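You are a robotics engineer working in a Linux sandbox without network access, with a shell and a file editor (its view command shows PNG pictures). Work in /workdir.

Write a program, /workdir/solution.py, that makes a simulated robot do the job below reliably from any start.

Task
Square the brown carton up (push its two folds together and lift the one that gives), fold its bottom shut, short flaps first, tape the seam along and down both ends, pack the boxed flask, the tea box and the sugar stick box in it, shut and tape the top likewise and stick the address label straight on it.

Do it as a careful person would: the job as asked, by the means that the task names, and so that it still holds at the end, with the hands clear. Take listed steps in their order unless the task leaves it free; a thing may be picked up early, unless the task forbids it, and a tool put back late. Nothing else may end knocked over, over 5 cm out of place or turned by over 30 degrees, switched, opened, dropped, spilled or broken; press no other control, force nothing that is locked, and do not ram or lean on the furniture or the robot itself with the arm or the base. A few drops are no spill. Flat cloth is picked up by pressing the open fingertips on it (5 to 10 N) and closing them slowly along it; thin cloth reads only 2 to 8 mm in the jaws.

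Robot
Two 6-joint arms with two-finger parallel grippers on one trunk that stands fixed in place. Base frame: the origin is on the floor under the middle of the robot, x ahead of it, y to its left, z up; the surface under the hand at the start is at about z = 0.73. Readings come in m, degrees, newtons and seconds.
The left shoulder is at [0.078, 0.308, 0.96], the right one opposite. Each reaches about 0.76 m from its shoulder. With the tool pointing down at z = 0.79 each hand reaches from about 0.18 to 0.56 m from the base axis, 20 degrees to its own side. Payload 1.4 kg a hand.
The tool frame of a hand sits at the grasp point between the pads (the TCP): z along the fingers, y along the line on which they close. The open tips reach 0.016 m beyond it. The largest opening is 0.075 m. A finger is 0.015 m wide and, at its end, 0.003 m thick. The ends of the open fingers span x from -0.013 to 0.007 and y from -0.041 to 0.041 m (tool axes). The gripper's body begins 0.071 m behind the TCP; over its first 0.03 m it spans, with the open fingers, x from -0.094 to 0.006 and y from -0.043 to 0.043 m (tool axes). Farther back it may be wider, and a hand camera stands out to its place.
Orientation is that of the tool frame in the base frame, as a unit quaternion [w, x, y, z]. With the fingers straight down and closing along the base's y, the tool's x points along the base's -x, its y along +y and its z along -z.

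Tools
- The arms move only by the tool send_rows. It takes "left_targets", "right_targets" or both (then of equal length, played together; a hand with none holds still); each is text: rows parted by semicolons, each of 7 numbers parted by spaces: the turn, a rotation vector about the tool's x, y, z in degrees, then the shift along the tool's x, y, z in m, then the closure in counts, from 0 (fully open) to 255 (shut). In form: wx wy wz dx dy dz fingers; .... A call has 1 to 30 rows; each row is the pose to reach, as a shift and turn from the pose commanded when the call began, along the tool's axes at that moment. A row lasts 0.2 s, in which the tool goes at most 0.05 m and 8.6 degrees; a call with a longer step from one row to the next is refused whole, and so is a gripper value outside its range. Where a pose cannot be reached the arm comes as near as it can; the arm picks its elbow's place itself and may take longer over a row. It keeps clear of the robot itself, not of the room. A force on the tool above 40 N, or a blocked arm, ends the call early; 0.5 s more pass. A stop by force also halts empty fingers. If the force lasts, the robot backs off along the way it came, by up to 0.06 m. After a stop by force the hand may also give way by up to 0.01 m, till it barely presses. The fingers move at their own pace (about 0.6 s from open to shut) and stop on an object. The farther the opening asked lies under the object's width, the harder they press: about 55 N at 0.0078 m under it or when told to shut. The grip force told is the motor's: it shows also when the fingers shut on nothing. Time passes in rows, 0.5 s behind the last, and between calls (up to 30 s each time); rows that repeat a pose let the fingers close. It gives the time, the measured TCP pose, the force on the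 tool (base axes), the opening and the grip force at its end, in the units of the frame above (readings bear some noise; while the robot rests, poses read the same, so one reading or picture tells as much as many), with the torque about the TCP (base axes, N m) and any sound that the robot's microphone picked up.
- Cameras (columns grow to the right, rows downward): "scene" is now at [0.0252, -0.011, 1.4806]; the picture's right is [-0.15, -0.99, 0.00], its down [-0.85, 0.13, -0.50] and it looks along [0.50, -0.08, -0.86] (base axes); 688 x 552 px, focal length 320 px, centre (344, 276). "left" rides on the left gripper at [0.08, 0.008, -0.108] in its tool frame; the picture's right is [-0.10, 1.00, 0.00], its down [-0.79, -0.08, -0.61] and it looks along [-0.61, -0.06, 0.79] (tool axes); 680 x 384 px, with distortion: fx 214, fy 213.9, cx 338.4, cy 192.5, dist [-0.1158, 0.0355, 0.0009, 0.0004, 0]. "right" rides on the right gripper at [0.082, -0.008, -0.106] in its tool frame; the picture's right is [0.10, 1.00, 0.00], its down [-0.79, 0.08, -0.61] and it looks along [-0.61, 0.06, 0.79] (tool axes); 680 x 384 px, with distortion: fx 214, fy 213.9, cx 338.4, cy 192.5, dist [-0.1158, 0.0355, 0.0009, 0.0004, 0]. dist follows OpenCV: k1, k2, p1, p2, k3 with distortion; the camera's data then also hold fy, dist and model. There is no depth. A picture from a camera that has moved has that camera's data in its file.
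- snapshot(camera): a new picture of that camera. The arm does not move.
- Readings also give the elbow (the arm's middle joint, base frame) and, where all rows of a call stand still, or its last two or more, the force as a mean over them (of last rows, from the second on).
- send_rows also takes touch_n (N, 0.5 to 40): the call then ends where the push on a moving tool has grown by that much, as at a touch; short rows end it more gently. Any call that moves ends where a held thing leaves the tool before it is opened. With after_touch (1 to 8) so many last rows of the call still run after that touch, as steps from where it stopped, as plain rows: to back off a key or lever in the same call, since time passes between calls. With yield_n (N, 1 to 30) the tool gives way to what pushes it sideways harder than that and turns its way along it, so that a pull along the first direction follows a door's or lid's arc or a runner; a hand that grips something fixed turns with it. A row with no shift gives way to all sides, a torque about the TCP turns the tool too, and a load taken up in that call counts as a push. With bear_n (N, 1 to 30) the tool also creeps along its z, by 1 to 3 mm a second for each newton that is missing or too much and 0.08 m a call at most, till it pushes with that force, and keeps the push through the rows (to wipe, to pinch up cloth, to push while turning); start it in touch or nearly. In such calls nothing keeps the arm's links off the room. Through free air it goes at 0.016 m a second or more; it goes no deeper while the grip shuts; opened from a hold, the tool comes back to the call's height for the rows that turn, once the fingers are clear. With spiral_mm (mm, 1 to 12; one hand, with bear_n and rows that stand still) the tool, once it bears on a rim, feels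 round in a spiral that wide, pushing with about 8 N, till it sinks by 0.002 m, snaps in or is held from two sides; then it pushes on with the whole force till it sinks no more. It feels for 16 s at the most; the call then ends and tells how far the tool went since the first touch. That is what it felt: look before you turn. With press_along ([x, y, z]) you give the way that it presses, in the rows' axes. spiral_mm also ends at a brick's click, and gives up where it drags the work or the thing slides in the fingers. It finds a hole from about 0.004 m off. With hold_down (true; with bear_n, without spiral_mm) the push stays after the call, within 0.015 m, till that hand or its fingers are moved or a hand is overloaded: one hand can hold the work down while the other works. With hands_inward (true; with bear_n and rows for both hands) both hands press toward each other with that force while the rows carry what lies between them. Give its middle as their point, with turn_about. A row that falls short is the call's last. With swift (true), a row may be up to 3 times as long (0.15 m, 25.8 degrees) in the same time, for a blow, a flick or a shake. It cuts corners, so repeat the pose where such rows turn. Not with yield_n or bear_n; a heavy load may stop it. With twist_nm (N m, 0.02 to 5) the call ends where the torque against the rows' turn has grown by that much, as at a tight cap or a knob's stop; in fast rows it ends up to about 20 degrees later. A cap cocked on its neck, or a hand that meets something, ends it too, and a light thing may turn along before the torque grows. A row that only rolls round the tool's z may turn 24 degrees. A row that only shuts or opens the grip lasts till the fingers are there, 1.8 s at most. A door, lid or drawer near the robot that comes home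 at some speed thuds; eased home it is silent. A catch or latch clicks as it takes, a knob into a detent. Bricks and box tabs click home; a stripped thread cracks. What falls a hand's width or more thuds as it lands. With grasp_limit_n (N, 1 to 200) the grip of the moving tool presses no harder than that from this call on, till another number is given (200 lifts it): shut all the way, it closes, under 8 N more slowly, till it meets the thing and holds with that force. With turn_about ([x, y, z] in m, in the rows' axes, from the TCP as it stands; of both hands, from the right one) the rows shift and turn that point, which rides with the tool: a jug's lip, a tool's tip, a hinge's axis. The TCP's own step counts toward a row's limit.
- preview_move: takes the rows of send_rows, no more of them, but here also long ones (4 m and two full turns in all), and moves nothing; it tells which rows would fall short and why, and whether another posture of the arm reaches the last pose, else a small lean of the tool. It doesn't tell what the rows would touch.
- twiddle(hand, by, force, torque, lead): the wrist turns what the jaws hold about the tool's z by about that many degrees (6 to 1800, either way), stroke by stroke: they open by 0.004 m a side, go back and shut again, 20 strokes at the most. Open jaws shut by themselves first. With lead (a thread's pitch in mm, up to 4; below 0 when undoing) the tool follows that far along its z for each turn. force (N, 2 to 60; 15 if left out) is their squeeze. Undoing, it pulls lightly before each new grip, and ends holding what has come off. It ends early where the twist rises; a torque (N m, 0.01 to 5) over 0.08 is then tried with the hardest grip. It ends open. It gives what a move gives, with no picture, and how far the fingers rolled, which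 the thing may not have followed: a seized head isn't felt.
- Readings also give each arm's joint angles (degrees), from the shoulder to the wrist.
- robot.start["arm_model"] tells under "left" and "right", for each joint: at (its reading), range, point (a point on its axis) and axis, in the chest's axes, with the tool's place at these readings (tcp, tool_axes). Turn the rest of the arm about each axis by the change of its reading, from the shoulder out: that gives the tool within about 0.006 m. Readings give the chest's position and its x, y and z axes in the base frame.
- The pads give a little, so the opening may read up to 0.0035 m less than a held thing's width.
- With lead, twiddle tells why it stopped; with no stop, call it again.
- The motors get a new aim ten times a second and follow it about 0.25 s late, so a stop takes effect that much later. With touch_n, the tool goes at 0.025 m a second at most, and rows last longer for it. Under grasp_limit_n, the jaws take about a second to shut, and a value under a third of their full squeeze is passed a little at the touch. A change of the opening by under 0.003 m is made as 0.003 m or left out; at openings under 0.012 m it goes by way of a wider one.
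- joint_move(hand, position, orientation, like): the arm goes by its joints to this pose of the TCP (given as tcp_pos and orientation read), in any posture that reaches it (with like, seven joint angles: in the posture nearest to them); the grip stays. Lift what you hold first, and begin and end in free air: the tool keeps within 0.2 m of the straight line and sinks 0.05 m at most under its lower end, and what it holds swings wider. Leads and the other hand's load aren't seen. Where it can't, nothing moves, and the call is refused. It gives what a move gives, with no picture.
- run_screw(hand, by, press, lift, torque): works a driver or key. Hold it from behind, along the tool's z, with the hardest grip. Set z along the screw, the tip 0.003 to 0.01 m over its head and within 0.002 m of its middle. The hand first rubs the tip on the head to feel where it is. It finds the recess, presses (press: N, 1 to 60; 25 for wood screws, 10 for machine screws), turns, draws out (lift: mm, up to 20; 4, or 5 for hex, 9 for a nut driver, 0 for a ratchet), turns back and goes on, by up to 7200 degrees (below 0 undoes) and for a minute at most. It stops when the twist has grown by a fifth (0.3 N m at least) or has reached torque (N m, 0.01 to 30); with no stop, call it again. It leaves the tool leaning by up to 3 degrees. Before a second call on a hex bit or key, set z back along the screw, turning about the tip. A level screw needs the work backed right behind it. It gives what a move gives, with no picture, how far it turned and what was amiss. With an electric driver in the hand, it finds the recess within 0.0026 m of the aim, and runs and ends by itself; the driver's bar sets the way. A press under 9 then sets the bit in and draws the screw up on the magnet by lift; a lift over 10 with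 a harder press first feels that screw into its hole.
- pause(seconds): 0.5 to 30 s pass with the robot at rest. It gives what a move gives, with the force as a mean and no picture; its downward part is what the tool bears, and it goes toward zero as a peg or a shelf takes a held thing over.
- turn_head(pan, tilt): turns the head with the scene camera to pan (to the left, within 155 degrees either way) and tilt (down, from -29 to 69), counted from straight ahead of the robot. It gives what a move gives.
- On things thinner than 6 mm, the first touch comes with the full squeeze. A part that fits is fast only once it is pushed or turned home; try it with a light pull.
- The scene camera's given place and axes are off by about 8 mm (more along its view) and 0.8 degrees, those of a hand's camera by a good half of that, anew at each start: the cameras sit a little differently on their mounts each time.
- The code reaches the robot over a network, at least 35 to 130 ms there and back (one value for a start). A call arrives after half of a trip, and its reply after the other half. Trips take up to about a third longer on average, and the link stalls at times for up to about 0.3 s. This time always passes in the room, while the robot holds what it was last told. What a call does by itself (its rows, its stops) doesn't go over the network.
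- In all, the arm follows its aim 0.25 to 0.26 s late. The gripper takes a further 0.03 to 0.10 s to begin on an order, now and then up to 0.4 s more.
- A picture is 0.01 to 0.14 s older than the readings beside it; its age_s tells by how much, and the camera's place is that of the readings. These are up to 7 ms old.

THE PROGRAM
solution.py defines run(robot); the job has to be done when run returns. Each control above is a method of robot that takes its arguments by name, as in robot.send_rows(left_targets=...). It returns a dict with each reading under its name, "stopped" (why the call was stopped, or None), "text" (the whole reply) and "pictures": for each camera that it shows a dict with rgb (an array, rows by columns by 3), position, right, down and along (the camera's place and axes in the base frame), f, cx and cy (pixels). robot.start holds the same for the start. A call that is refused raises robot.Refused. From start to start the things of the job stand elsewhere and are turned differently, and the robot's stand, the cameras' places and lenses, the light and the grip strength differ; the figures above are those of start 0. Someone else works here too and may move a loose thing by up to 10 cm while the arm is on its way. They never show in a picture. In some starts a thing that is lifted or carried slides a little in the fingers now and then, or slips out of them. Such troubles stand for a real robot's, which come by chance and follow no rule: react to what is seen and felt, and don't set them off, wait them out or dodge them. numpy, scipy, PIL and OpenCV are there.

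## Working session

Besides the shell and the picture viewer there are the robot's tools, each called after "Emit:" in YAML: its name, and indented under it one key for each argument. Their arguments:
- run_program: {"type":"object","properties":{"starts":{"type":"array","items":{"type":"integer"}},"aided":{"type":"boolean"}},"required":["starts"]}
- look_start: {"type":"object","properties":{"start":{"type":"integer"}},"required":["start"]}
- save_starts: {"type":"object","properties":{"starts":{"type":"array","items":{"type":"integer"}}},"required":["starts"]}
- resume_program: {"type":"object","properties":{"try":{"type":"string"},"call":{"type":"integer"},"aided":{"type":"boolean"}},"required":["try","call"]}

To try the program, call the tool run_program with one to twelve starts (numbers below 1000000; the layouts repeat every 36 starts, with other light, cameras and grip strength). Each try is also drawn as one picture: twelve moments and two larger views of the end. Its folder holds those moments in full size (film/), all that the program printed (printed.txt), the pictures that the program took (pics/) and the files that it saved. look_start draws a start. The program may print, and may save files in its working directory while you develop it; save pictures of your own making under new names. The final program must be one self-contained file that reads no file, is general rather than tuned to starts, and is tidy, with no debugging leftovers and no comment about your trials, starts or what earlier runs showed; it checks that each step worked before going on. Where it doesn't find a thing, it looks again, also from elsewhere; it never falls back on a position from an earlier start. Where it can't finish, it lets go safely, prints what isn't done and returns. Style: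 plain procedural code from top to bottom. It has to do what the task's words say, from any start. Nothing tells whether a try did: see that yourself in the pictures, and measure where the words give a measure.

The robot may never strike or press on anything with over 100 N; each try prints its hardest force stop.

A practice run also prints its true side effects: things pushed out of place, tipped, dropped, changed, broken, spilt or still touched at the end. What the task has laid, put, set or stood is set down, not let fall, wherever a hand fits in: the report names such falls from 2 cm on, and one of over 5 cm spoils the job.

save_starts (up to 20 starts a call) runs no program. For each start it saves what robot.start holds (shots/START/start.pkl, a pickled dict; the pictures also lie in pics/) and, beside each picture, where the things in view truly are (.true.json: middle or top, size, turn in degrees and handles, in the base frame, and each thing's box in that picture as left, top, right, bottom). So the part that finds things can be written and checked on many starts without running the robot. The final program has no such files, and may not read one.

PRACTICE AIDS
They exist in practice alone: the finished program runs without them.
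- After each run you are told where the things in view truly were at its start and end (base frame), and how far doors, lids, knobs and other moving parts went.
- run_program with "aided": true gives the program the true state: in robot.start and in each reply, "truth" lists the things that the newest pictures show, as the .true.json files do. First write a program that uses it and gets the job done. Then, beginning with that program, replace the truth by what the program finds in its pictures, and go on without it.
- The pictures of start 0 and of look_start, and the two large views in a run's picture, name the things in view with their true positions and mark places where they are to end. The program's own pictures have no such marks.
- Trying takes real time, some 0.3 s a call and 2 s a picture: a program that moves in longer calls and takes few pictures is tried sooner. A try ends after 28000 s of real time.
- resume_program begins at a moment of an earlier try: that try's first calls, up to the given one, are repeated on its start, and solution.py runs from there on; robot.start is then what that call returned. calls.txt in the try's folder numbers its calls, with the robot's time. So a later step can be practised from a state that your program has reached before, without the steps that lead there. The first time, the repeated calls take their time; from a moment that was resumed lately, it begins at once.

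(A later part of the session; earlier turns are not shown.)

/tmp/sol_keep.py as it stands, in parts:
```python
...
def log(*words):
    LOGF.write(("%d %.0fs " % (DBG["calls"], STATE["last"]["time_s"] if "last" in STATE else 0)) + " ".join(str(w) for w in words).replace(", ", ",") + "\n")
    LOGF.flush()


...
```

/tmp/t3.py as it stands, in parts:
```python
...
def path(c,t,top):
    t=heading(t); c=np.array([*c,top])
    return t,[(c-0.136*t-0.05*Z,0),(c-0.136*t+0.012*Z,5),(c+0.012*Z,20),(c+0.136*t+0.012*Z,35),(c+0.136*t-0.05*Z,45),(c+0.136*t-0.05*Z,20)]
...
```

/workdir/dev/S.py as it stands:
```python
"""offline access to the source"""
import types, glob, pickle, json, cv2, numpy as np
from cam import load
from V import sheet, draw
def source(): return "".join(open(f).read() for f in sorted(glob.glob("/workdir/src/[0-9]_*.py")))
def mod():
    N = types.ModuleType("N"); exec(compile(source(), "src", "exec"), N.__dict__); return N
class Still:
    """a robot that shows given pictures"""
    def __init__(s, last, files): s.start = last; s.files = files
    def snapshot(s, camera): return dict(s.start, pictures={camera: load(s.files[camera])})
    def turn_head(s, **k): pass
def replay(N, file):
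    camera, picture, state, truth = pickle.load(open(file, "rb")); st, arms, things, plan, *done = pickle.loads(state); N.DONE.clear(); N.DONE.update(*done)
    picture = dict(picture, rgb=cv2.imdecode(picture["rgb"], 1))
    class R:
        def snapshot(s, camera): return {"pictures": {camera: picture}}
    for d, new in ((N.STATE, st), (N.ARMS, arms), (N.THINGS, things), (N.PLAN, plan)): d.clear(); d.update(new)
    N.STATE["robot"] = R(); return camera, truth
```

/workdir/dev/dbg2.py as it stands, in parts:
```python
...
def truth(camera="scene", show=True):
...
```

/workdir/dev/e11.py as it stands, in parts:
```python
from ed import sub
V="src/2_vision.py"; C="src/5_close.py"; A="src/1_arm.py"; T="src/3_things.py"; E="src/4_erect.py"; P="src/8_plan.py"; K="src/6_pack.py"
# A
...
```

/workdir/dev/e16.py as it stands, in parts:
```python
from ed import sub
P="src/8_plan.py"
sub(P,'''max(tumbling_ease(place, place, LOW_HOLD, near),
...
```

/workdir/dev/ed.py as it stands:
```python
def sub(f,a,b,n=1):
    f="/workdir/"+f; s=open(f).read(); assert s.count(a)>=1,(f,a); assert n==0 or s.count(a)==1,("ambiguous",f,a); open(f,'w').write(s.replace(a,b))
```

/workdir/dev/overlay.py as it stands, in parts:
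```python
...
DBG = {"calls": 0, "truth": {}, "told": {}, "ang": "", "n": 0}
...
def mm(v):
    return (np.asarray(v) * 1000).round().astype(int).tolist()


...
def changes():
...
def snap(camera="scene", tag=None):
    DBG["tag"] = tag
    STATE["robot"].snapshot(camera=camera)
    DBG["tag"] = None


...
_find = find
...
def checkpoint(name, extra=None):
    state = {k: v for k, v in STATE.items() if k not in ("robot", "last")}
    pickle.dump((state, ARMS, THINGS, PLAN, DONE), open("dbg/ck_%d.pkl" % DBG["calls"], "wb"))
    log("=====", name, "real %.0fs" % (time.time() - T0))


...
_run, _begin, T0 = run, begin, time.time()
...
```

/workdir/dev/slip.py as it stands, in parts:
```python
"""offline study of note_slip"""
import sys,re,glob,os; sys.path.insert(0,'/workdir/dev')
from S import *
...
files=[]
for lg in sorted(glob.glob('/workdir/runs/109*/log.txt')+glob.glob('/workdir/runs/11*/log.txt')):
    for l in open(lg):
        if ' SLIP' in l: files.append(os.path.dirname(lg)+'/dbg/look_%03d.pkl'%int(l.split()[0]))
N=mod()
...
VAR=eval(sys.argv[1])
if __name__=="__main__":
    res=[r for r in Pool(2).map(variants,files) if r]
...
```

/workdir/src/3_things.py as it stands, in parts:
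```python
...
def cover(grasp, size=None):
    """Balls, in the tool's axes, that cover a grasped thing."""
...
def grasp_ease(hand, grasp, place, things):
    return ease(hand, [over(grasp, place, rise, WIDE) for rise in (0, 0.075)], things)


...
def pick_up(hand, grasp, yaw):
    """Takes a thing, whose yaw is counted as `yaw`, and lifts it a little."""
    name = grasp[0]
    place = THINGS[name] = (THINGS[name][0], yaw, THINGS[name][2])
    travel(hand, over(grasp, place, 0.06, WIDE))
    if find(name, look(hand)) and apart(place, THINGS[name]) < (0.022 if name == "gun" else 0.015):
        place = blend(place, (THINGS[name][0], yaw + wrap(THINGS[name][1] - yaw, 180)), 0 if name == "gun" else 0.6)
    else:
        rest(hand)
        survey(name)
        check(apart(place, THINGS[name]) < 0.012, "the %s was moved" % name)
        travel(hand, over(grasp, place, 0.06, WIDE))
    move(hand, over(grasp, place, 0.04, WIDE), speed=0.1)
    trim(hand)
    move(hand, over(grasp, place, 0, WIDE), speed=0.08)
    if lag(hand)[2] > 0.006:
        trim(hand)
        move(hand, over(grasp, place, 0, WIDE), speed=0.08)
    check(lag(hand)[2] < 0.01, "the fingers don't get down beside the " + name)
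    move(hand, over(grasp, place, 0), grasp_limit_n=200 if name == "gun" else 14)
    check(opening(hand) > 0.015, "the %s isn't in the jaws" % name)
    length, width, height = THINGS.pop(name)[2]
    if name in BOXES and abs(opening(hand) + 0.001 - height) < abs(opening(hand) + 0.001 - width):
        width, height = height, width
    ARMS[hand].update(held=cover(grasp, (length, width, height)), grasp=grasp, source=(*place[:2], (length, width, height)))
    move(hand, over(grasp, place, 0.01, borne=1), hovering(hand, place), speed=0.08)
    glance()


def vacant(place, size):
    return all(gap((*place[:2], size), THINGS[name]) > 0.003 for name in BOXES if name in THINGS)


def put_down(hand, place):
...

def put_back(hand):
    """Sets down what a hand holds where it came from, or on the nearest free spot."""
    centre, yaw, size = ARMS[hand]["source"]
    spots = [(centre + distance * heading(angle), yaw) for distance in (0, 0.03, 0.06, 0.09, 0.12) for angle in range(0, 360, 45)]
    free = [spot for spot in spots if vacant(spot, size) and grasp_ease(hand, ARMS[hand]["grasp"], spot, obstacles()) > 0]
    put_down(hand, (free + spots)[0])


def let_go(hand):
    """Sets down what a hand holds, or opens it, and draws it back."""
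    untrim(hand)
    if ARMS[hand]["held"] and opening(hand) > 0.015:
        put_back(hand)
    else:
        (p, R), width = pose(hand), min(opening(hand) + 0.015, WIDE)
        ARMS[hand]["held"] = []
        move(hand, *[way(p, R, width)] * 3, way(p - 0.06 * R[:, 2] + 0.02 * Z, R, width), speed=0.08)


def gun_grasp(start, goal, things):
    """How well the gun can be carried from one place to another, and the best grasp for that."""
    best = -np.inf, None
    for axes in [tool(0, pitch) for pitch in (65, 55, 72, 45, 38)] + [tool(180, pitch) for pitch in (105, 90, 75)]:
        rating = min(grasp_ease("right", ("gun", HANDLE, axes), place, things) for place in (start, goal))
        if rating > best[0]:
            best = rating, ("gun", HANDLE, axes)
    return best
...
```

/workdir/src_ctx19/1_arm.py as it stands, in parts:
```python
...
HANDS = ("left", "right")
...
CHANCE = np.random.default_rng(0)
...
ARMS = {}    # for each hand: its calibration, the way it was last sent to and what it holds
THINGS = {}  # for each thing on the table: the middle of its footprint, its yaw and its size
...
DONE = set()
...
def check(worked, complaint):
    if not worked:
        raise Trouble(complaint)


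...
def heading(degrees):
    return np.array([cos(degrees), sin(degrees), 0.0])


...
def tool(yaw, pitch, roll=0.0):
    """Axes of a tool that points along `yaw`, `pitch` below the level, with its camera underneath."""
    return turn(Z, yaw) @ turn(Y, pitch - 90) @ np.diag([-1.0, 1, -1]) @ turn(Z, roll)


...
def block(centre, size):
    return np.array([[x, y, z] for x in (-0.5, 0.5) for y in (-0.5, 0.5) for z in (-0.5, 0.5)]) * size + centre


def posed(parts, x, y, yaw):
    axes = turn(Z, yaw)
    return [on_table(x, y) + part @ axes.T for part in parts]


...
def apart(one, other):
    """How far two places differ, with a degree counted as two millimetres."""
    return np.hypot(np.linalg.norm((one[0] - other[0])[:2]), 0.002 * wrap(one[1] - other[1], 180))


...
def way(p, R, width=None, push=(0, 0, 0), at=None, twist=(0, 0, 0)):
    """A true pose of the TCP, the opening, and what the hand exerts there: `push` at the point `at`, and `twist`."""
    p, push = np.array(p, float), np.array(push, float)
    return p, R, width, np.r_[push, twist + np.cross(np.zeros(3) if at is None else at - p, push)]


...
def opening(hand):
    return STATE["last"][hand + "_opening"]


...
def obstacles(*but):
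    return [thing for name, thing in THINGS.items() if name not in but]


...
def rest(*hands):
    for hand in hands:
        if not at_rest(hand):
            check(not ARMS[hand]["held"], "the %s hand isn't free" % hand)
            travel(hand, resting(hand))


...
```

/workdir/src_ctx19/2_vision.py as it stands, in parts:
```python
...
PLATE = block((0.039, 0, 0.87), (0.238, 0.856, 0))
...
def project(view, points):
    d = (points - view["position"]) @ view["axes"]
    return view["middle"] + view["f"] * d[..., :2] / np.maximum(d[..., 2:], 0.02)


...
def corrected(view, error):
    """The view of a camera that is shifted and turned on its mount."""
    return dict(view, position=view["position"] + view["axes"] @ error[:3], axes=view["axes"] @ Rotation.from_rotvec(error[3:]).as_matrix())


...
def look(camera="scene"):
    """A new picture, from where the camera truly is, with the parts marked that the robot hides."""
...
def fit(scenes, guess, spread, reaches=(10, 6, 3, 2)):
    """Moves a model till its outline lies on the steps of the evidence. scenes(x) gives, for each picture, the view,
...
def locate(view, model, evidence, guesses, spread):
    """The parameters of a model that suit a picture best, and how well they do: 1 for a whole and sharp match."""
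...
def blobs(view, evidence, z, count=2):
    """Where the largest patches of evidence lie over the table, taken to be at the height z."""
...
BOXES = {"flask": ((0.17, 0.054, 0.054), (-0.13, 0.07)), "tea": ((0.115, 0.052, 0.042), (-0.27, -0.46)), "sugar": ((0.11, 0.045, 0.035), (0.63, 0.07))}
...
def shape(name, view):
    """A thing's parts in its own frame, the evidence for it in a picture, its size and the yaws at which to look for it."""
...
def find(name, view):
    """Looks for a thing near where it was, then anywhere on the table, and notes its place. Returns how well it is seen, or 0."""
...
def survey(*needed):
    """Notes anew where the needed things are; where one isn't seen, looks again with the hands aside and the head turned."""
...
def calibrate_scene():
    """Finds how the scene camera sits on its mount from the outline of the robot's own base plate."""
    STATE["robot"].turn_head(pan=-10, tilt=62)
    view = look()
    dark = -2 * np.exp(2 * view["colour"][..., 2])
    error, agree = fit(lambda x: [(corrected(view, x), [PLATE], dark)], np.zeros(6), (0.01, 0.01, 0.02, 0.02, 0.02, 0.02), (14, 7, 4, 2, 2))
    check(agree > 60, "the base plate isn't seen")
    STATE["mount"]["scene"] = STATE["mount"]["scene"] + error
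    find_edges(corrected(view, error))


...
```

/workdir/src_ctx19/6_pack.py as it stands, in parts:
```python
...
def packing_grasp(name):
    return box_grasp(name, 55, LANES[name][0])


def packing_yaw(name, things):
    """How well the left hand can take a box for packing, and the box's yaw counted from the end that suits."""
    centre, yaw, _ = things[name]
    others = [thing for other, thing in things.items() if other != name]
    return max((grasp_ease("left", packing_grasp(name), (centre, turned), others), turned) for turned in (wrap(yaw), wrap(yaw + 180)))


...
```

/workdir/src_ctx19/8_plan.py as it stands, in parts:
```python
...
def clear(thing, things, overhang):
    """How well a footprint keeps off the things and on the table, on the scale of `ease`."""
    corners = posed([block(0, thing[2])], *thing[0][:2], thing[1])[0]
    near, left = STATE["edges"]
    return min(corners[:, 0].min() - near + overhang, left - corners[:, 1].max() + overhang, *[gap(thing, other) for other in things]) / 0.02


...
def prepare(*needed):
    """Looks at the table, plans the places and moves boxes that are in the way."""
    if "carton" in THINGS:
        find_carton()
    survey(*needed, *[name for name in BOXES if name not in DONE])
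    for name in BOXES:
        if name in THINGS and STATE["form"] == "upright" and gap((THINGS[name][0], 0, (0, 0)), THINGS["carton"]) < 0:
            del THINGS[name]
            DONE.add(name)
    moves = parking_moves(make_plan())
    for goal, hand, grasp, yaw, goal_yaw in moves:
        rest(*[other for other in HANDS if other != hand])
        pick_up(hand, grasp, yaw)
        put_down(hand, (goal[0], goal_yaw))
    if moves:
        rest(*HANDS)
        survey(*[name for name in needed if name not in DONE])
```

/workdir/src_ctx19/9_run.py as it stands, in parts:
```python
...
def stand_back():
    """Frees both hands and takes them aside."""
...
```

```bash
cd /workdir/dev && export OMP_NUM_THREADS=1 OPENBLAS_NUM_THREADS=1 && cat > cal.py <<'EOF'
import sys,glob,os; sys.path.insert(0,'/workdir/dev')
from S import *
N=mod()
seen={}
for f in sorted(glob.glob('/workdir/runs/1[01]*/dbg/look_00[345].pkl')):
    d=os.path.dirname(f)
    if glob.glob(d+'/'+f[-7:-4]+'_scene_calibrate*'): seen[d.split('start')[1][:-4]]=f
for s,f in seen.items():
    try: replay(N,f)
    except Exception as e: print(s,'x',e); continue
    view=N.look(); dark=-2*np.exp(2*view["colour"][...,2])
    sc=lambda x:[(N.corrected(view,x),[N.PLATE],dark)]
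    sp=(0.01,0.01,0.02,0.02,0.02,0.02)
    e,a=N.fit(sc,np.zeros(6),sp,(14,7,4,2,2))
    e2,a2=N.fit(sc,np.zeros(6),sp,eval(sys.argv[1]))
    sh=np.abs(N.project(view,N.PLATE)-N.project(N.corrected(view,e2),N.PLATE)).max()
    d=np.abs(N.project(N.corrected(view,e),np.array([.45,0,.73]))-N.project(N.corrected(view,e2),np.array([.45,0,.73]))).max()
    print(s,a,a2,(e*1000).round().astype(int),(e2*1000).round().astype(int),"shift %.0f diff %.1f"%(sh,d))
    if s=='38':
        img=view['rgb'][:,:,::-1].copy()
        for x,c in((np.zeros(6),(0,0,255)),(e,(0,255,255)),(e2,(0,255,0))):
            cv2.polylines(img,[cv2.convexHull(N.project(N.corrected(view,x),N.PLATE).round().astype(np.int32))],True,c,1)
        cv2.imwrite('/tmp/cal.png',cv2.resize(img[280:],None,fx=1.6,fy=1.6))
EOF
python3 cal.py "(28,20,14,10,7,4,2,2)"
```

```text
10 145 145 [ 0 -1 -7  0  4  5] [ 0 -1 -7  0  4  5] shift 4 diff 0.0
19 157 158 [ 0 -4  0  2 10  8] [ 0 -4  0  2 10  8] shift 9 diff 0.0
22 143 143 [-1  0  7  6 -5  7] [-1  0  7  6 -5  7] shift 9 diff 0.0
4 152 152 [-1  1  4 -3 -8 -4] [-1  1  4 -3 -8 -4] shift 5 diff 0.0
5 179 179 [  0  -4 -17   1  -7  -8] [  0  -4 -17   1  -7  -8] shift 11 diff 0.0
7 180 180 [ -1  -5 -15   1  -7  -1] [ -1  -5 -15   1  -7  -1] shift 12 diff 0.0
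0 155 155 [-2 -6 -8  0 -7  8] [-2 -6 -8  0 -7  8] shift 13 diff 0.0
11 168 169 [ -3  -2 -17  -2  -7   0] [ -3  -2 -17  -2  -7   0] shift 15 diff 0.0
13 162 162 [-4  0  9 -2 -7  6] [-4  0  9 -2 -7  6] shift 10 diff 0.0
25 144 144 [  0  -5 -10   1  -7  -6] [  0  -5 -10   1  -7  -6] shift 8 diff 0.0
30 146 146 [ 5  5 10 -4  7 -6] [ 5  5 10 -4  7 -6] shift 15 diff 0.0
34 179 179 [  2  -3 -17   1  13   6] [  2  -3 -17   1  13   6] shift 13 diff 0.0
8 184 184 [-3  2 -5 -7  8 13] [-3  2 -5 -8  8 13] shift 9 diff 0.0
9 177 177 [ -1  -7 -17  -1  -8  -7] [ -1  -7 -17  -1  -8  -7] shift 12 diff 0.0
2 130 155 [ -5  -2  -6   1 -18  -1] [ -4  -5  -9  -1 -22  -1] shift 22 diff 1.2
1 166 166 [-2 -2  1  4 -5  1] [-2 -2  1  4 -5  1] shift 5 diff 0.0
3 179 179 [ -4   0 -12  -6 -11   6] [ -4   0 -12  -6 -11   6] shift 17 diff 0.0
6 148 148 [ 1  2 -6  0  9 14] [ 1  2 -6  0  9 14] shift 8 diff 0.0
12 155 155 [  5  -1  -1   0   5 -10] [  5  -1  -1   0   6 -10] shift 9 diff 0.0
14 157 157 [ -5  -4 -10   6 -11   2] [ -5  -4 -10   6 -11   2] shift 14 diff 0.0
15 183 183 [  0   0   0  -1  -1 -12] [  0   0   0  -1  -1 -12] shift 4 diff 0.0
16 168 168 [  0   4  -3 -15   3  15] [  0   4  -3 -14   3  15] shift 13 diff 0.0
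17 145 145 [  5   3  -3 -11   9   0] [  5   3  -3 -12   9   0] shift 11 diff 0.0
18 166 166 [ 0 -1 -2 -6  6 -2] [ 0 -1 -2 -6  6 -2] shift 6 diff 0.0
20 166 166 [ 0  2 -3 -6 -2  2] [ 0  2 -3 -6 -2  2] shift 7 diff 0.0
21 184 184 [-5 -2 -8  3 -9 -6] [-5 -3 -8  3 -9 -6] shift 9 diff 0.0
23 166 166 [0 0 4 1 4 7] [0 0 4 1 4 7] shift 5 diff 0.0
24 134 134 [ 3 -1 12 -2  4  4] [ 3 -1 12 -2  4  4] shift 11 diff 0.0
26 179 179 [-1 -3 10  2  1 -4] [-1 -3 10  2  1 -4] shift 8 diff 0.0
27 172 172 [  4   2 -13  -9  12   2] [  3   2 -13  -9  12   2] shift 15 diff 0.0
28 156 155 [1 0 4 3 1 3] [1 0 4 3 1 3] shift 6 diff 0.0
29 181 181 [-3 -1 -6 -4 -9  5] [-3  0 -6 -4 -9  5] shift 12 diff 0.0
31 168 168 [ 5 -8 -1 11 13  4] [ 5 -8 -1 11 13  4] shift 15 diff 0.0
32 176 176 [ 4  2  0 -8 11  2] [ 4  2  0 -8 11  2] shift 7 diff 0.0
33 158 158 [  1   2 -13  -7   9  17] [  1   2 -13  -8   9  17] shift 15 diff 0.0
35 159 159 [  0   4 -11  -9   3  -6] [  0   4 -11  -9   3  -6] shift 17 diff 0.0
44 139 139 [ 5 -3 -8  0  8 -4] [ 5 -3 -8  0  8 -4] shift 13 diff 0.0
45 142 142 [ -2   5  -6  -7 -10   1] [ -2   5  -6  -7 -10   1] shift 15 diff 0.0
55 180 180 [ 0  1  0 -8  6  2] [ 0  1  0 -8  6  2] shift 5 diff 0.0
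69 167 167 [ -2   2  -9 -17  -9 -11] [ -2   2  -9 -17  -9 -11] shift 24 diff 0.0
70 154 154 [ 0 -6 -8  9 -6  6] [ 0 -6 -8  9 -6  6] shift 7 diff 0.0
71 180 180 [ -1  -4   1   0 -12  -9] [ -1  -4   1   0 -13  -9] shift 6 diff 0.0
38 112 151 [  1  10   8 -12   5  10] [ -2   6 -12 -13  -6  12] shift 22 diff 6.1
43 168 168 [-1 -7  3 18 -3  2] [-1 -7  3 18 -3  2] shift 17 diff 0.0
46 153 153 [-1 -3 -8 -1  2  1] [-1 -3 -8 -1  2  1] shift 4 diff 0.0
50 178 178 [ -5   3  13  -9 -13  -6] [ -5   3  13  -9 -13  -6] shift 12 diff 0.0
51 171 171 [-1  3 -2 -9 -3 -1] [ -1   3  -2 -10  -3  -1] shift 10 diff 0.0
54 140 140 [  6   3  -6  -9   9 -10] [  6   3  -6  -9   9 -10] shift 16 diff 0.0
65 180 180 [-4  4  9 -7 -6 11] [-4  4  9 -7 -6 11] shift 10 diff 0.0
66 149 148 [-3  0  3 -3 -5  6] [-3  0  3 -3 -5  6] shift 7 diff 0.0
67 180 180 [  0  -6   0  12   1 -12] [  0  -6   0  12   1 -12] shift 10 diff 0.0
```

View /tmp/cal.png

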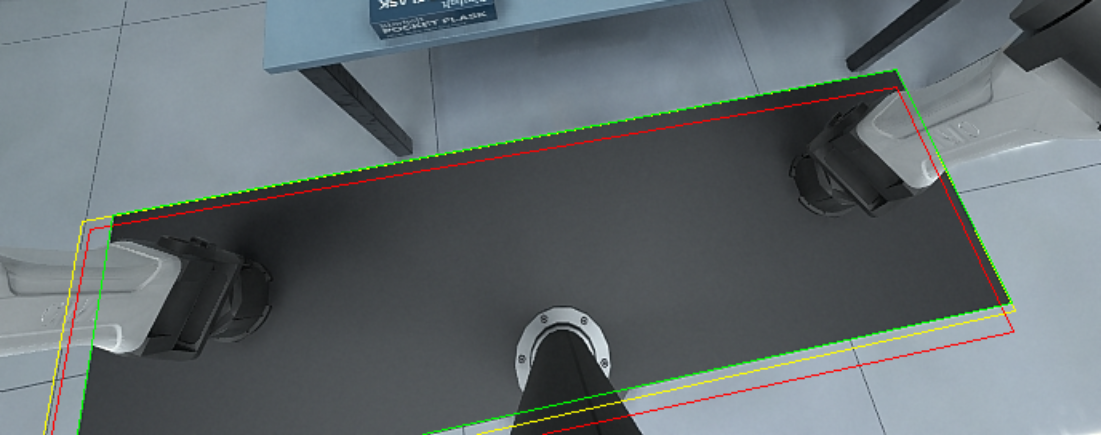

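```bash
cd /workdir && cat > /tmp/e3.py <<'EOF'
import sys
sys.path.insert(0,'/workdir/dev')
from ed import sub
sub("src/2_vision.py", """    error, agree = fit(lambda x: [(corrected(view, x), [PLATE], dark)], np.zeros(6), (0.01, 0.01, 0.02, 0.02, 0.02, 0.02), (14, 7, 4, 2, 2))
    check(agree > 60, "the base plate isn't seen")
""", """    fits = [fit(lambda x: [(corrected(view, x), [PLATE], dark)], np.zeros(6), (0.01, 0.01, 0.02, 0.02, 0.02, 0.02), (40, 28, 20, 14, 10, 7, 4, 2, 2)[first:])
            for first in (0, 1, 3)]
    error, agree = max(fits, key=lambda found: found[1])
    check(agree > 90, "the base plate isn't seen")
""")
EOF
python3 /tmp/e3.py; sed -n '/^BOXES =/,/^def shape/p;/^def locate_gun/,/^LYING\|^RIM/p' src/2_vision.py
```

```text
BOXES = {"flask": ((0.17, 0.054, 0.054), (-0.13, 0.07)), "tea": ((0.115, 0.052, 0.042), (-0.27, -0.46)), "sugar": ((0.11, 0.045, 0.035), (0.63, 0.07))}
ROLL = np.array([[0.033 + 0.055 * cos(a), 0.0075 + 0.055 * sin(a), w] for a in range(0, 360, 20) for w in (-0.024, 0.024)])
GUN = [ROLL, block((-0.09, -0.018, 0), (0.126, 0.022, 0.03))]
NOSE = block((0.1415, -0.0505, 0), (0.024, 0.024, 0.05))
SIDE_PLATE = np.array([[x, y, -0.029] for x, y in ((-0.045, 0.021), (-0.045, -0.028), (0.15, -0.06), (0.15, -0.04), (0.065, 0.02))])
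ON_PLATE = (0, 0)  # the gun's roll about its length and the droop of its tail
ATTITUDES = [ON_PLATE, (90, 6), (180, 4), (270, 22), (270, -48)]
LABEL = block((-0.026, 0, 0.075), (0.114, 0.076, 0))
LEAFLET = np.array([[-0.0965, -0.21, 0], [-0.0965, 0.21, 0], [0.06, -0.21, 0.265], [0.06, 0.21, 0.265]])
FLAT = [np.array([[u + du, v, np.interp(v, (0.035, 0.203), (0.0135, 0.0055))] for du in (0, 0.091) for v in strip])
        for u in (-0.1365, -0.0455, 0.0455) for strip in ((0.203, 0.12), (0.12, 0.035), (0.035, -0.045), (-0.045, -0.125), (-0.125, -0.203))]


def shape(name, view):
def locate_gun(view, warm):
    """Looks for the gun, however it lies, wherever there is something as red as its handle. Returns its place, the match and its attitude."""
    orange = cv2.morphologyEx((distance(view, ORANGE) < 0.2).astype(np.uint8), cv2.MORPH_OPEN, np.ones((2, 2)))
    for contour in cv2.findContours(orange, cv2.RETR_EXTERNAL, cv2.CHAIN_APPROX_SIMPLE)[0]:
        cv2.fillConvexPoly(orange, cv2.convexHull(contour), 1)
    red, found = (view["colour"][..., 0] > 0.7) & (orange == 0), [(None, 0, ON_PLATE)]
    for attitude in ATTITUDES:
        middle, axes = gun_frame((0, 0, 0), *attitude)
        *parts, plate, tail = [middle - TABLE * Z + part @ axes.T for part in (*GUN, SIDE_PLATE, block((-0.106, -0.018, 0), (0.06, 0.008, 0.012)))]
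        for spot in blobs(view, red, TABLE + tail[:, 2].mean(), 4):
            guesses = [(*(spot - (turn(Z, yaw) @ tail.mean(0))[:2]), yaw) for yaw in range(0, 360, 10)]
            x = max(guesses, key=lambda guess: np.fmax(warm[outline(view, posed(parts, *guess)) > 0], -0.1).sum())
            for _ in range(3):
                middle, axes = gun_frame(x, *attitude)
                covered = cv2.dilate(outline(view, posed([plate], *x)), np.ones((5, 5))) * ((view["position"] - middle) @ axes[:, 2] < 0)
                x, match = locate(view, lambda x: posed(parts, *x), np.where((covered > 0) & (warm < 0), np.nan, warm), [x], (0.02, 0.02, 12))
                bar = outline(view, posed([tail], *x)) * ~view["hidden"]
                found.append((x, match - 0.4 * share(warm > 0, covered) - 0.3 * share(~red, bar), attitude))
    return max(found, key=lambda option: option[1])


def find(name, view):
    """Looks for a thing near where it was, then anywhere on the table, and notes its place. Returns how well it is seen, or 0."""
    parts, evidence, size, yaws = shape(name, view)

    def near(guesses):
        return (*locate(view, lambda x: posed(parts, *x), evidence, guesses, (0.02, 0.02, 12)), ON_PLATE) if guesses else (None, 0, ON_PLATE)

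    found = [near([(*THINGS[name][0][:2], THINGS[name][1])] if name in THINGS else [])]
    if name == "gun" and found[0][1] < 0.78:
        found.append(locate_gun(view, evidence))
    if max(match for _, match, _ in found) < 0.6:
        found.append(near([(*spot, yaw) for spot in blobs(view, evidence, TABLE + size[2] / 2) for yaw in yaws]))
    x, match, attitude = max(found, key=lambda option: option[1])
    if match < 0.5:
        return 0
    THINGS[name] = (on_table(*x[:2]), wrap(x[2]), (0.307, 0.125, 0.15) if attitude[0] % 180 else size)
    if name == "gun":
        STATE["attitude"] = attitude
    return match


def find_edges(view):
    """The x of the table's near edge and the y of its left edge."""
    blue = ((distance(view, (0, 0)) < 0.07) & (view["colour"][..., 2] > -0.45)).astype(np.uint8)
    _, labels, stats, _ = cv2.connectedComponentsWithStats(cv2.morphologyEx(blue, cv2.MORPH_OPEN, np.ones((3, 3))))
    areas = np.r_[0, stats[1:, cv2.CC_STAT_AREA]]
    spots = on_level(view, np.argwhere(areas[labels] > 0.15 * areas.max())[:, ::-1], TABLE)
    STATE["edges"] = np.percentile(spots[:, 0], 0.5), np.percentile(spots[:, 1], 99.7)


def survey(*needed):
    """Notes anew where the needed things are; where one isn't seen, looks again with the hands aside and the head turned."""
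    for pan in (None, -10, 15, -35):
        if pan is not None:
            rest(*[hand for hand in HANDS if not ARMS[hand]["held"] and not ARMS[hand]["way"][3].any()])
            STATE["robot"].turn_head(pan=pan, tilt=62)
        view = look()
        needed = [name for name in needed if not find(name, view)]
        if pan is not None:
            STATE["robot"].turn_head(pan=-10, tilt=62)
        if not needed:
            return
    raise Trouble("can't find the " + " and the ".join(needed))


def glance():
    """Notes things that have clearly been moved. The arms may hide too much of them to tell more."""
    view = look()
    for name, before in list(THINGS.items()):
        if name in (*BOXES, "gun") and (find(name, view) < 0.68 or np.linalg.norm(THINGS[name][0] - before[0]) < 0.025):
            THINGS[name] = before


# ---------------------------------------------------------------- the carton

# A standing carton's yaw points to its far long wall; a lying one's along its flaps, from the near ones to the far ones.
RIM = {"bottom up": 0.187, "upright": 0.105}
```

View /workdir/runs/116_start11/dbg/308_scene_prepare.jpg

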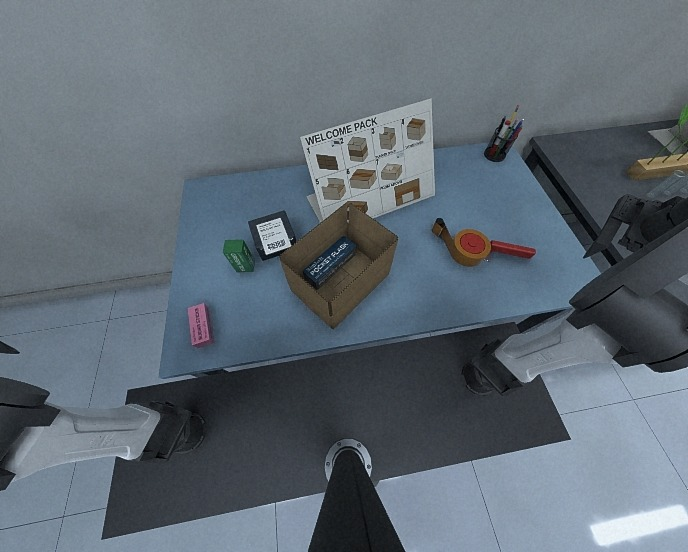

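```bash
cd /workdir && cat dev/x6.py | head -60; cat dev/mk.py; sed -n '120,400p' dev/overlay.py | grep -n "def run" -A60
```

```text
def experiment(robot):
    """practice only: lets the gun go on purpose on its way to the carton, to exercise the recovery"""
    G = globals()
    rng = np.random.default_rng(int(abs(robot.start["left_tcp_pos"][0] * 1e6 + robot.start["right_tcp_pos"][1] * 1e5)))
    try:
        _run(robot)
    except Done:
        pass
    follow0 = G["follow"]
    prepare("gun")
    for k, part in enumerate((0.3, 0.5, 0.7, 0.85, 1, 0.6, None)):
        checkpoint("drill %d" % k)
        for _ in range(3):
            try:
                ready_gun()
                break
            except (Trouble, robot.Refused) as e:
                log("TROUBLE drill", e)
                stand_back()
        else:
            return
        if part is None:
            return

        def cut(paths, **k):
            G["follow"] = follow0
            path = paths["right"]
            n = max(1, int(len(path) * part))
            follow0({"right": path[:n]}, **k)
            follow0({"right": [(*path[n - 1][:2], 0.06, np.zeros(6))] * 5})
            ARMS["right"]["held"] = []
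            snap("scene", "forced")
            log("TROUBLE FORCED", n, len(path), changes())
            raise Trouble("forced")
        try:
            find_carton()
            pick_up("right", FOR_TAPING, THINGS["gun"][1])
            G["follow"] = cut
            travel("right", rolling(on_rim("bottom up" if k < 5 else "upright", PLAN["tape bottom up"]), -0.17, -0.04, 0))
        except Trouble:
            G["follow"] = follow0
            stand_back()
#!/usr/bin/env python3
"""mk.py [until=N] [snap=f1,f2] [resume=RUN:CALL] [ex=file] [clean] -> solution.py"""
import sys, glob, base64, zlib, py_compile
a = dict(x.split("=", 1) if "=" in x else (x, 1) for x in sys.argv[1:])
s = "".join(open(f).read() for f in sorted(glob.glob("/workdir/src/[0-9]_*.py")))
if "clean" not in a:
    res = None
    if "resume" in a:
        run, call = a["resume"].split(":")
        res = (int(call), base64.b64encode(zlib.compress(open(f"/workdir/runs/{run}/dbg/ck_{call}.pkl", "rb").read())).decode())
    s += "\nTRIES, UNTIL, SNAP, KEEP, RESUME = %d, %d, %r, True, %r\n" % (int(a.get("tries", 6)), int(a.get("until", 99)), a.get("snap", "").split(","), res)
    s += open("/workdir/dev/overlay.py").read()
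    if "ex" in a: s += open("/workdir/dev/" + a["ex"]).read()
open("/workdir/solution.py", "w").write(s); py_compile.compile("/workdir/solution.py", doraise=True)
140:def run(robot):
141-    try:
142-        if "experiment" in globals():
143-            robot = Spy(robot)
144-            begin(robot)
145-            experiment(robot)
146-        else:
147-            _run(Spy(robot))
148-    except Done:
149-        pass
150-    except Exception:
151-        log("Traceback", [(f.name, f.lineno) for f in traceback.extract_tb(sys.exc_info()[2])], repr(sys.exc_info()[1]))
152-        print(traceback.format_exc()[-100:])
153-    log("END real %.0fs" % (time.time() - T0))
```

```bash
cd /workdir/dev && export OMP_NUM_THREADS=1 OPENBLAS_NUM_THREADS=1 && cat > up.py <<'EOF'
"""standing vs lying boxes in saved looks"""
import sys,glob,os,re; sys.path.insert(0,'/workdir/dev')
from S import *
from multiprocessing import Pool
N=mod()
jobs=[]
for lg in sorted(glob.glob('/workdir/runs/11*/log.txt')+glob.glob('/workdir/runs/109*/log.txt')):
    for l in open(lg):
        for m in re.finditer(r'\[(flask|tea|sugar) (0\.\d\d)',l):
            if float(m[2])<.7: jobs.append((os.path.dirname(lg)+'/dbg/look_%03d.pkl'%int(l.split()[0]),m[1],float(m[2])))
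jobs=sorted(set(jobs))
def one(j):
    f,name,m=j
    try: cam,truth=replay(N,f)
    except Exception: return None
    view=N.look(cam); parts,ev,size,yaws=N.shape(name,view)
    up=size[::-1]; g=[(*s,y) for s in N.blobs(view,ev,N.TABLE+up[2]/2) for y in yaws]
    if not g: return None
    x,r=N.locate(view,lambda x:N.posed([N.block((0,0,up[2]/2),up)],*x),ev,g,(.02,.02,12))
    t=truth.get(name,{})
    return f[14:].replace('/dbg/look_',':')[:-4],cam,name,m,round(r,2),(x*[1000,1000,1]).round(),t.get('centre'),t.get('yaw'),t.get('tilt')
if __name__=="__main__":
    print(len(jobs))
    for r in Pool(2).map(one,jobs):
        if r and r[4]>.5 and r[4]>r[3]-.03: print(*r)
EOF
time python3 up.py
```

```text
453
109_start1:228 scene tea 0.61 0.69 [570. 340.  90.] [0.601, 0.331, 0.751] 180.0 0
109_start18:051 scene sugar 0.59 0.62 [543. 290.  92.] [0.573, 0.294, 0.747] 10.0 0
109_start3:058 scene tea 0.0 0.7 [333. 264.  12.] [0.331, 0.29, 0.751] 109.0 0
109_start6:053 scene tea 0.0 0.71 [538. 246. 125.] [0.618, 0.25, 0.751] -66.0 0
110_start21:033 right sugar 0.51 0.51 [734. -32.  -0.] [0.706, -0.039, 0.747] 0.0 0
110_start23:223 scene tea 0.64 0.67 [562. 379.  -4.] [0.57, 0.402, 0.751] 84.0 0
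110_start29:051 scene tea 0.64 0.65 [422. 240.  40.] [0.445, 0.217, 0.751] 129.0 0
110_start33:033 left tea 0.58 0.56 [476. 117.  -3.] [0.467, 0.101, 0.751] 78.0 0
111_start11:170 scene flask 0.55 0.59 [484. 224. -10.] [0.553, 0.305, 0.757] -65.0 0
111_start21:033 right sugar 0.59 0.58 [711. -35.  -4.] [0.706, -0.039, 0.747] 0.0 0
111_start32:038 scene tea 0.62 0.64 [510. 100. 135.] [0.492, 0.088, 0.751] -139.0 0
111_start32:222 scene tea 0.67 0.65 [551. 255.  82.] [0.579, 0.243, 0.751] 164.0 0
111_start4:067 scene sugar 0.0 0.72 [337. 235.  43.] [0.36, 0.204, 0.747] -60.0 0
115_start32:038 scene tea 0.63 0.65 [514. 100.  42.] [0.492, 0.088, 0.751] -139.0 0
115_start69:051 scene sugar 0.0 0.72 [602. 202.  80.] [0.574, 0.211, 0.747] 168.0 0
115_start71:372 scene sugar 0.0 0.85 [426. 329.  51.] [0.443, 0.295, 0.747] -32.0 0
116_start11:308 scene tea 0.61 0.7 [504. 224.   2.] [0.504, 0.224, 0.787] -8.0 90
116_start11:310 left tea 0.0 0.84 [506. 225.  -8.] [0.504, 0.224, 0.787] -8.0 90
116_start11:312 scene tea 0.6 0.7 [505. 224.   3.] [0.504, 0.224, 0.787] -8.0 90
116_start11:324 left tea 0.0 0.84 [507. 225.  -8.] [0.504, 0.223, 0.787] 5.0 90
116_start11:326 scene tea 0.6 0.72 [504. 224.   3.] [0.504, 0.223, 0.787] 5.0 90
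116_start11:338 left tea 0.0 0.84 [507. 225.  -8.] [0.504, 0.223, 0.787] -136.0 90
116_start11:340 scene tea 0.59 0.68 [504. 224.   4.] [0.504, 0.223, 0.787] -136.0 90
116_start11:352 left tea 0.0 0.83 [507. 225.  -8.] [0.504, 0.223, 0.787] -171.0 90
116_start11:354 scene tea 0.6 0.7 [504. 223.  -3.] [0.504, 0.223, 0.787] -171.0 90
116_start32:038 scene tea 0.58 0.58 [514.  99.  -5.] [0.492, 0.088, 0.751] -139.0 0
116_start38:051 scene tea 0.66 0.7 [507. 151. 135.] [0.518, 0.171, 0.751] 33.0 0
116_start45:181 scene flask 0.0 0.79 [365. 277.  -5.] [0.375, 0.334, 0.757] 83.0 0
real	0m15.500s
user	0m28.121s
sys	0m1.838s
```

```bash
cd /workdir && cat > /tmp/e4.py <<'EOF'
import sys
sys.path.insert(0,'/workdir/dev')
from ed import sub
sub("src/2_vision.py", '''def find(name, view):
    """Looks for a thing near where it was, then anywhere on the table, and notes its place. Returns how well it is seen, or 0."""
    parts, evidence, size, yaws = shape(name, view)
''', '''def find(name, view, tipped=False):
    """Looks for a thing near where it was, then anywhere on the table, and notes its place. Returns how well it is seen, or 0.
    A `tipped` box has come to stand on its end, or to lie again."""
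    parts, evidence, size, yaws = shape(name, view)
    if tipped:
        parts, size = [block((0, 0, size[0] / 2), size[::-1])], size[::-1]
''')
sub("src/2_vision.py", "if name in THINGS else [])]", "if name in THINGS and not tipped else [])]")
sub("src/2_vision.py", "    if match < 0.5:\n        return 0", "    if match < (0.66 if tipped else 0.5):\n        return 0")
sub("src/2_vision.py", "if not find(name, view)]", "if not (find(name, view) or pan and name in BOXES and find(name, view, True))]")
sub("src/3_things.py", '''    if find(name, look(hand)) and apart(place, THINGS[name]) < (0.022 if name == "gun" else 0.015):
''', '''    view = look(hand)
    match = find(name, view)
    check(match > 0.7 or name == "gun" or not find(name, view, True), "the %s is tipped" % name)
    if match and apart(place, THINGS[name]) < (0.022 if name == "gun" else 0.015):
''')
sub("src/3_things.py", '''def put_back(hand):
    """Sets down what a hand holds where it came from, or on the nearest free spot."""
    centre, yaw, size = ARMS[hand]["source"]
    spots = [(centre + distance * heading(angle), yaw) for distance in (0, 0.03, 0.06, 0.09, 0.12) for angle in range(0, 360, 45)]
    free = [spot for spot in spots if vacant(spot, size) and grasp_ease(hand, ARMS[hand]["grasp"], spot, obstacles()) > 0]
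    put_down(hand, (free + spots)[0])
''', '''def put_back(hand):
    """Sets down what a hand holds where it came from, or on the nearest free spot."""
    (centre, yaw, size), grasp, things = ARMS[hand]["source"], ARMS[hand]["grasp"], obstacles()
    spots = [(centre + distance * heading(angle), yaw + more) for distance in np.arange(0, 0.2, 0.03) for more in (0, -30, 30) for angle in range(0, 360, 45)]
    put_down(hand, max(spots, key=lambda spot: min(0.2, clear((*spot, size), things, 0.01) + 0.2, grasp_ease(hand, grasp, spot, things))))


def lay_flat(name):
    """Takes a box that stands on its end from the side, and lays it down."""
    centre, yaw, (*sides, length) = THINGS[name]
    things, high = obstacles(name), max(length / 2, 0.08)

    def grasp(quarters, pitch):
        return name, np.array([0.006 - sides[quarters % 2] / 2, 0, high]), tool(0, pitch)

    hand, quarters, pitch = max(product(HANDS, range(4), (12, 20, 28)),
                                key=lambda way: grasp_ease(way[0], grasp(*way[1:]), (centre, yaw + 90 * way[1]), things) - way[2] / 50)
    THINGS[name] = centre, yaw + 90 * quarters, (sides[quarters % 2], sides[1 - quarters % 2], length)
    pick_up(hand, grasp(quarters, pitch), THINGS[name][1])
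    size = length, *sorted(sides, key=lambda side: abs(opening(hand) + 0.001 - side))
    lying = name, np.array([high - length / 2, 0, size[2] / 2 - grasp(quarters, pitch)[1][0]]), tool(0, pitch + 90)
    ARMS[hand].update(held=cover(lying, size), grasp=lying, source=(centre, yaw + 90 * quarters, size))
    put_back(hand)
    rest(hand)
    survey(name)
''')
sub("src/8_plan.py", '''            DONE.add(name)
    moves =''', '''            DONE.add(name)
        elif name in THINGS and THINGS[name][2][2] > THINGS[name][2][0]:
            lay_flat(name)
    moves =''')
EOF
python3 /tmp/e4.py; sed -n '120,260p' dev/overlay.py
```

```text
def find(name, view):
    seen = _find(name, view)
    t, s = DBG["truth"].get(name), ""
    if seen:
        s = "%s %.0f" % (mm(THINGS[name][0][:2]), THINGS[name][1])
        if name == "gun" and (STATE["attitude"][0] or t and t["tilt"] > 8):
            s += " %s/%s" % (STATE["attitude"], t and (t["tilt"], t["centre"][2]))
    if seen and t and t["call"] == DBG["calls"]:
        s += " err %s %.0f" % (mm(THINGS[name][0][:2] - t["centre"][:2]), wrap(THINGS[name][1] - t["yaw"] - 90 * (name in ("feeder", "leaflet")), 180))
    old = DBG.get("f" + name)
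    DBG["f" + name] = THINGS.get(name) if seen else None
    if not seen or old is None or apart(old, THINGS[name]) > 0.008 or sys._getframe(1).f_code.co_name == "pick_up":
        DBG["finds"] = DBG.get("finds", "") + " [%s %.2f %s]" % (name, seen, s)
    if sys._getframe(1).f_code.co_name not in ("survey", "<listcomp>"):
        log("  find", DBG.pop("finds", ""))
    return seen


_survey = survey


def survey(*needed):
    try:
        return _survey(*needed)
    finally:
        log("  survey", DBG.pop("finds", ""), changes())


_accept_carton, _match_carton, _bare_length, _find_label = accept_carton, match_carton, bare_length, find_label


def match_carton(view, form, folds, wide):
    found = _match_carton(view, form, folds, wide)
    if wide:
        DBG["wide"] = DBG.get("wide", "") + " %s:%.2f" % (form, found[0])
    return found


def accept_carton(match, form, x):
    try:
        return _accept_carton(match, form, x)
    finally:
        t, s = DBG["truth"].get("in"), ""
        if t and t["call"] == DBG["calls"] and form in RIM:
            s = "err %s %.0f" % (mm(x[:2] - t["top"][:2]), wrap(x[2] - t["yaw"] - 90, 180))
        log("  carton", where(), form, "%.2f" % match, mm(x[:2]), "%.0f" % x[2], "sh%.0f" % x[3], s, DBG.pop("wide", ""), changes())


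def bare_length(*a):
    length = _bare_length(*a)
    log("  BARE", mm(length))
    return length


def find_label(*a):
    label, match = _find_label(*a)
    t = DBG["truth"].get("label")
    log("  LABEL %.2f" % match, mm(label[0][:2]), "%.0f" % label[1], "true %s %.0f" % (mm(t["centre"]), t["yaw"]) if t else "")
    return label, match


_note_slip = note_slip


def note_slip():
    try:
        _note_slip()
    finally:
        (p, R), t, s = pose("right"), DBG["truth"].get("gun"), ""
        for _, spot, grip in (FOR_TAPING, ARMS["right"]["grasp"]):
            s += " err%s tilt %.1f" % (mm(p + R @ grip.T @ (0.029 * Z - spot) - (t["centre"] if t else 0)), np.degrees(np.arccos((R @ grip.T)[2, 2])))
        log("  SLIP", mm(spot - HANDLE), "%.1f" % rotvec(grip @ FOR_TAPING[2].T)[1], s, "true", t and t["tilt"])


_make_plan = make_plan


def make_plan(*a):
    STATE["scores"], t = {}, time.time()
    zones = _make_plan(*a)
    log("  plan", *["%s=%s%d(%.1f)" % (n, mm(p[0][:2]), p[1], STATE["scores"][n]) for n, p in PLAN.items() if n in STATE["scores"] and DBG.get("p" + n) is not p and not DBG.update({"p" + n: p})], "%.1fs" % (time.time() - t))
    return zones


_calibrate_arm = calibrate_arm


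def calibrate_arm(hand, *a):
    try:
        _calibrate_arm(hand, *a)
    finally:
        log("  calib", hand, ARMS[hand]["offset"].round(1).tolist(), mm(ARMS[hand]["shift"]), mm(STATE["mount"][hand]))


_check = check


def check(worked, complaint):
    if not worked:
        log("TROUBLE", where(), complaint)
        snap("scene", "trouble")
    _check(worked, complaint)


class Done(Exception):
    pass


def checkpoint(name, extra=None):
    state = {k: v for k, v in STATE.items() if k not in ("robot", "last")}
    pickle.dump((state, ARMS, THINGS, PLAN, DONE), open("dbg/ck_%d.pkl" % DBG["calls"], "wb"))
    log("=====", name, "real %.0fs" % (time.time() - T0))


def logged(number, name, step):
    def logged():
        if number > UNTIL:
            raise Done()
        checkpoint("%d %s" % (number, name), number)
        step()
    return logged


ATTEMPTS = TRIES
STEPS = [(name, logged(number, name, step), done) for number, (name, step, done) in enumerate(STEPS)]
_run, _begin, T0 = run, begin, time.time()


def begin(robot):
    _begin(robot)
    if RESUME:
        state, arms, things, plan, done = pickle.loads(zlib.decompress(base64.b64decode(RESUME[1])))
        DBG["calls"] = RESUME[0]
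        THINGS.clear()
        STATE.update(state), [ARMS[h].update(arms[h]) for h in HANDS], THINGS.update(things), PLAN.update(plan)
        DONE.update(done)


def run(robot):
    try:
```

```bash
cd /workdir && cat > /tmp/e5.py <<'EOF'
import sys
sys.path.insert(0,'/workdir/dev')
from ed import sub
sub("src/3_things.py", "clear((*spot, size), things, 0.01) + 0.2,", "clear((*spot, np.minimum(size, (0.2, 0.1, 0.1))), things, 0.015) + 0.2,")
sub("dev/overlay.py", """def find(name, view):
    seen = _find(name, view)
    t, s = DBG["truth"].get(name), ""
    if seen:
        s = "%s %.0f" % (mm(THINGS[name][0][:2]), THINGS[name][1])
""", """def find(name, view, tipped=False):
    seen = _find(name, view, tipped)
    t, s = DBG["truth"].get(name), ""
    if tipped and not seen:
        return seen
    if seen:
        s = "%s %.0f" % (mm(THINGS[name][0][:2]), THINGS[name][1]) + " TIPPED" * tipped
""")
sub("dev/overlay.py", """    if sys._getframe(1).f_code.co_name not in ("survey", "<listcomp>"):""", """    if sys._getframe(1).f_code.co_name not in ("survey", "<listcomp>") and DBG.get("finds"):""")
EOF
python3 /tmp/e5.py; cat > dev/x7.py <<'EOF'


def experiment(robot):
    """practice only: stands each box on its end, to exercise the recovery"""
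    try:
        _run(robot)
    except Done:
        pass
    prepare()
    for name in ("tea", "flask", "sugar"):
        checkpoint("drill " + name)
        try:
            length, width, height = THINGS[name][2]
            high = max(length / 2, 0.08)
            g = name, np.array([high - length / 2, 0, height - 0.006]), tool(0, 108)
            e, yaw = max((grasp_ease("left", g, (THINGS[name][0], y), obstacles(name)), y) for y in (THINGS[name][1], THINGS[name][1] + 180))
            log("  ease", e)
            if e < -0.3:
                continue
            pick_up("left", g, yaw)
            s = name, np.array([0.006 - height / 2, 0, high]), tool(0, 18)
            centre = ARMS["left"]["source"][0]
            ARMS["left"].update(grasp=s, held=cover(s, (height, width, 2 * high)), source=(centre + 0.03 * X, CHANCE.uniform(-40, 20), (height, width, length)))
            put_back("left")
            rest("left")
            snap("scene", "forced")
            log("TROUBLE FORCED", changes())
        except (Trouble, robot.Refused) as e:
            log("TROUBLE drill", e)
            stand_back()
        THINGS.pop(name, None)
        for _ in range(4):
            try:
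                prepare(name)
                pick_up("left", packing_grasp(name), packing_yaw(name, THINGS)[1])
                put_back("left")
                rest("left")
                log("TROUBLE none, recovered")
                break
            except (Trouble, robot.Refused) as e:
                log("TROUBLE drill", e)
                stand_back()
EOF
python3 dev/mk.py tries=5 until=0 ex=x7.py
```

```text
(no output)
```

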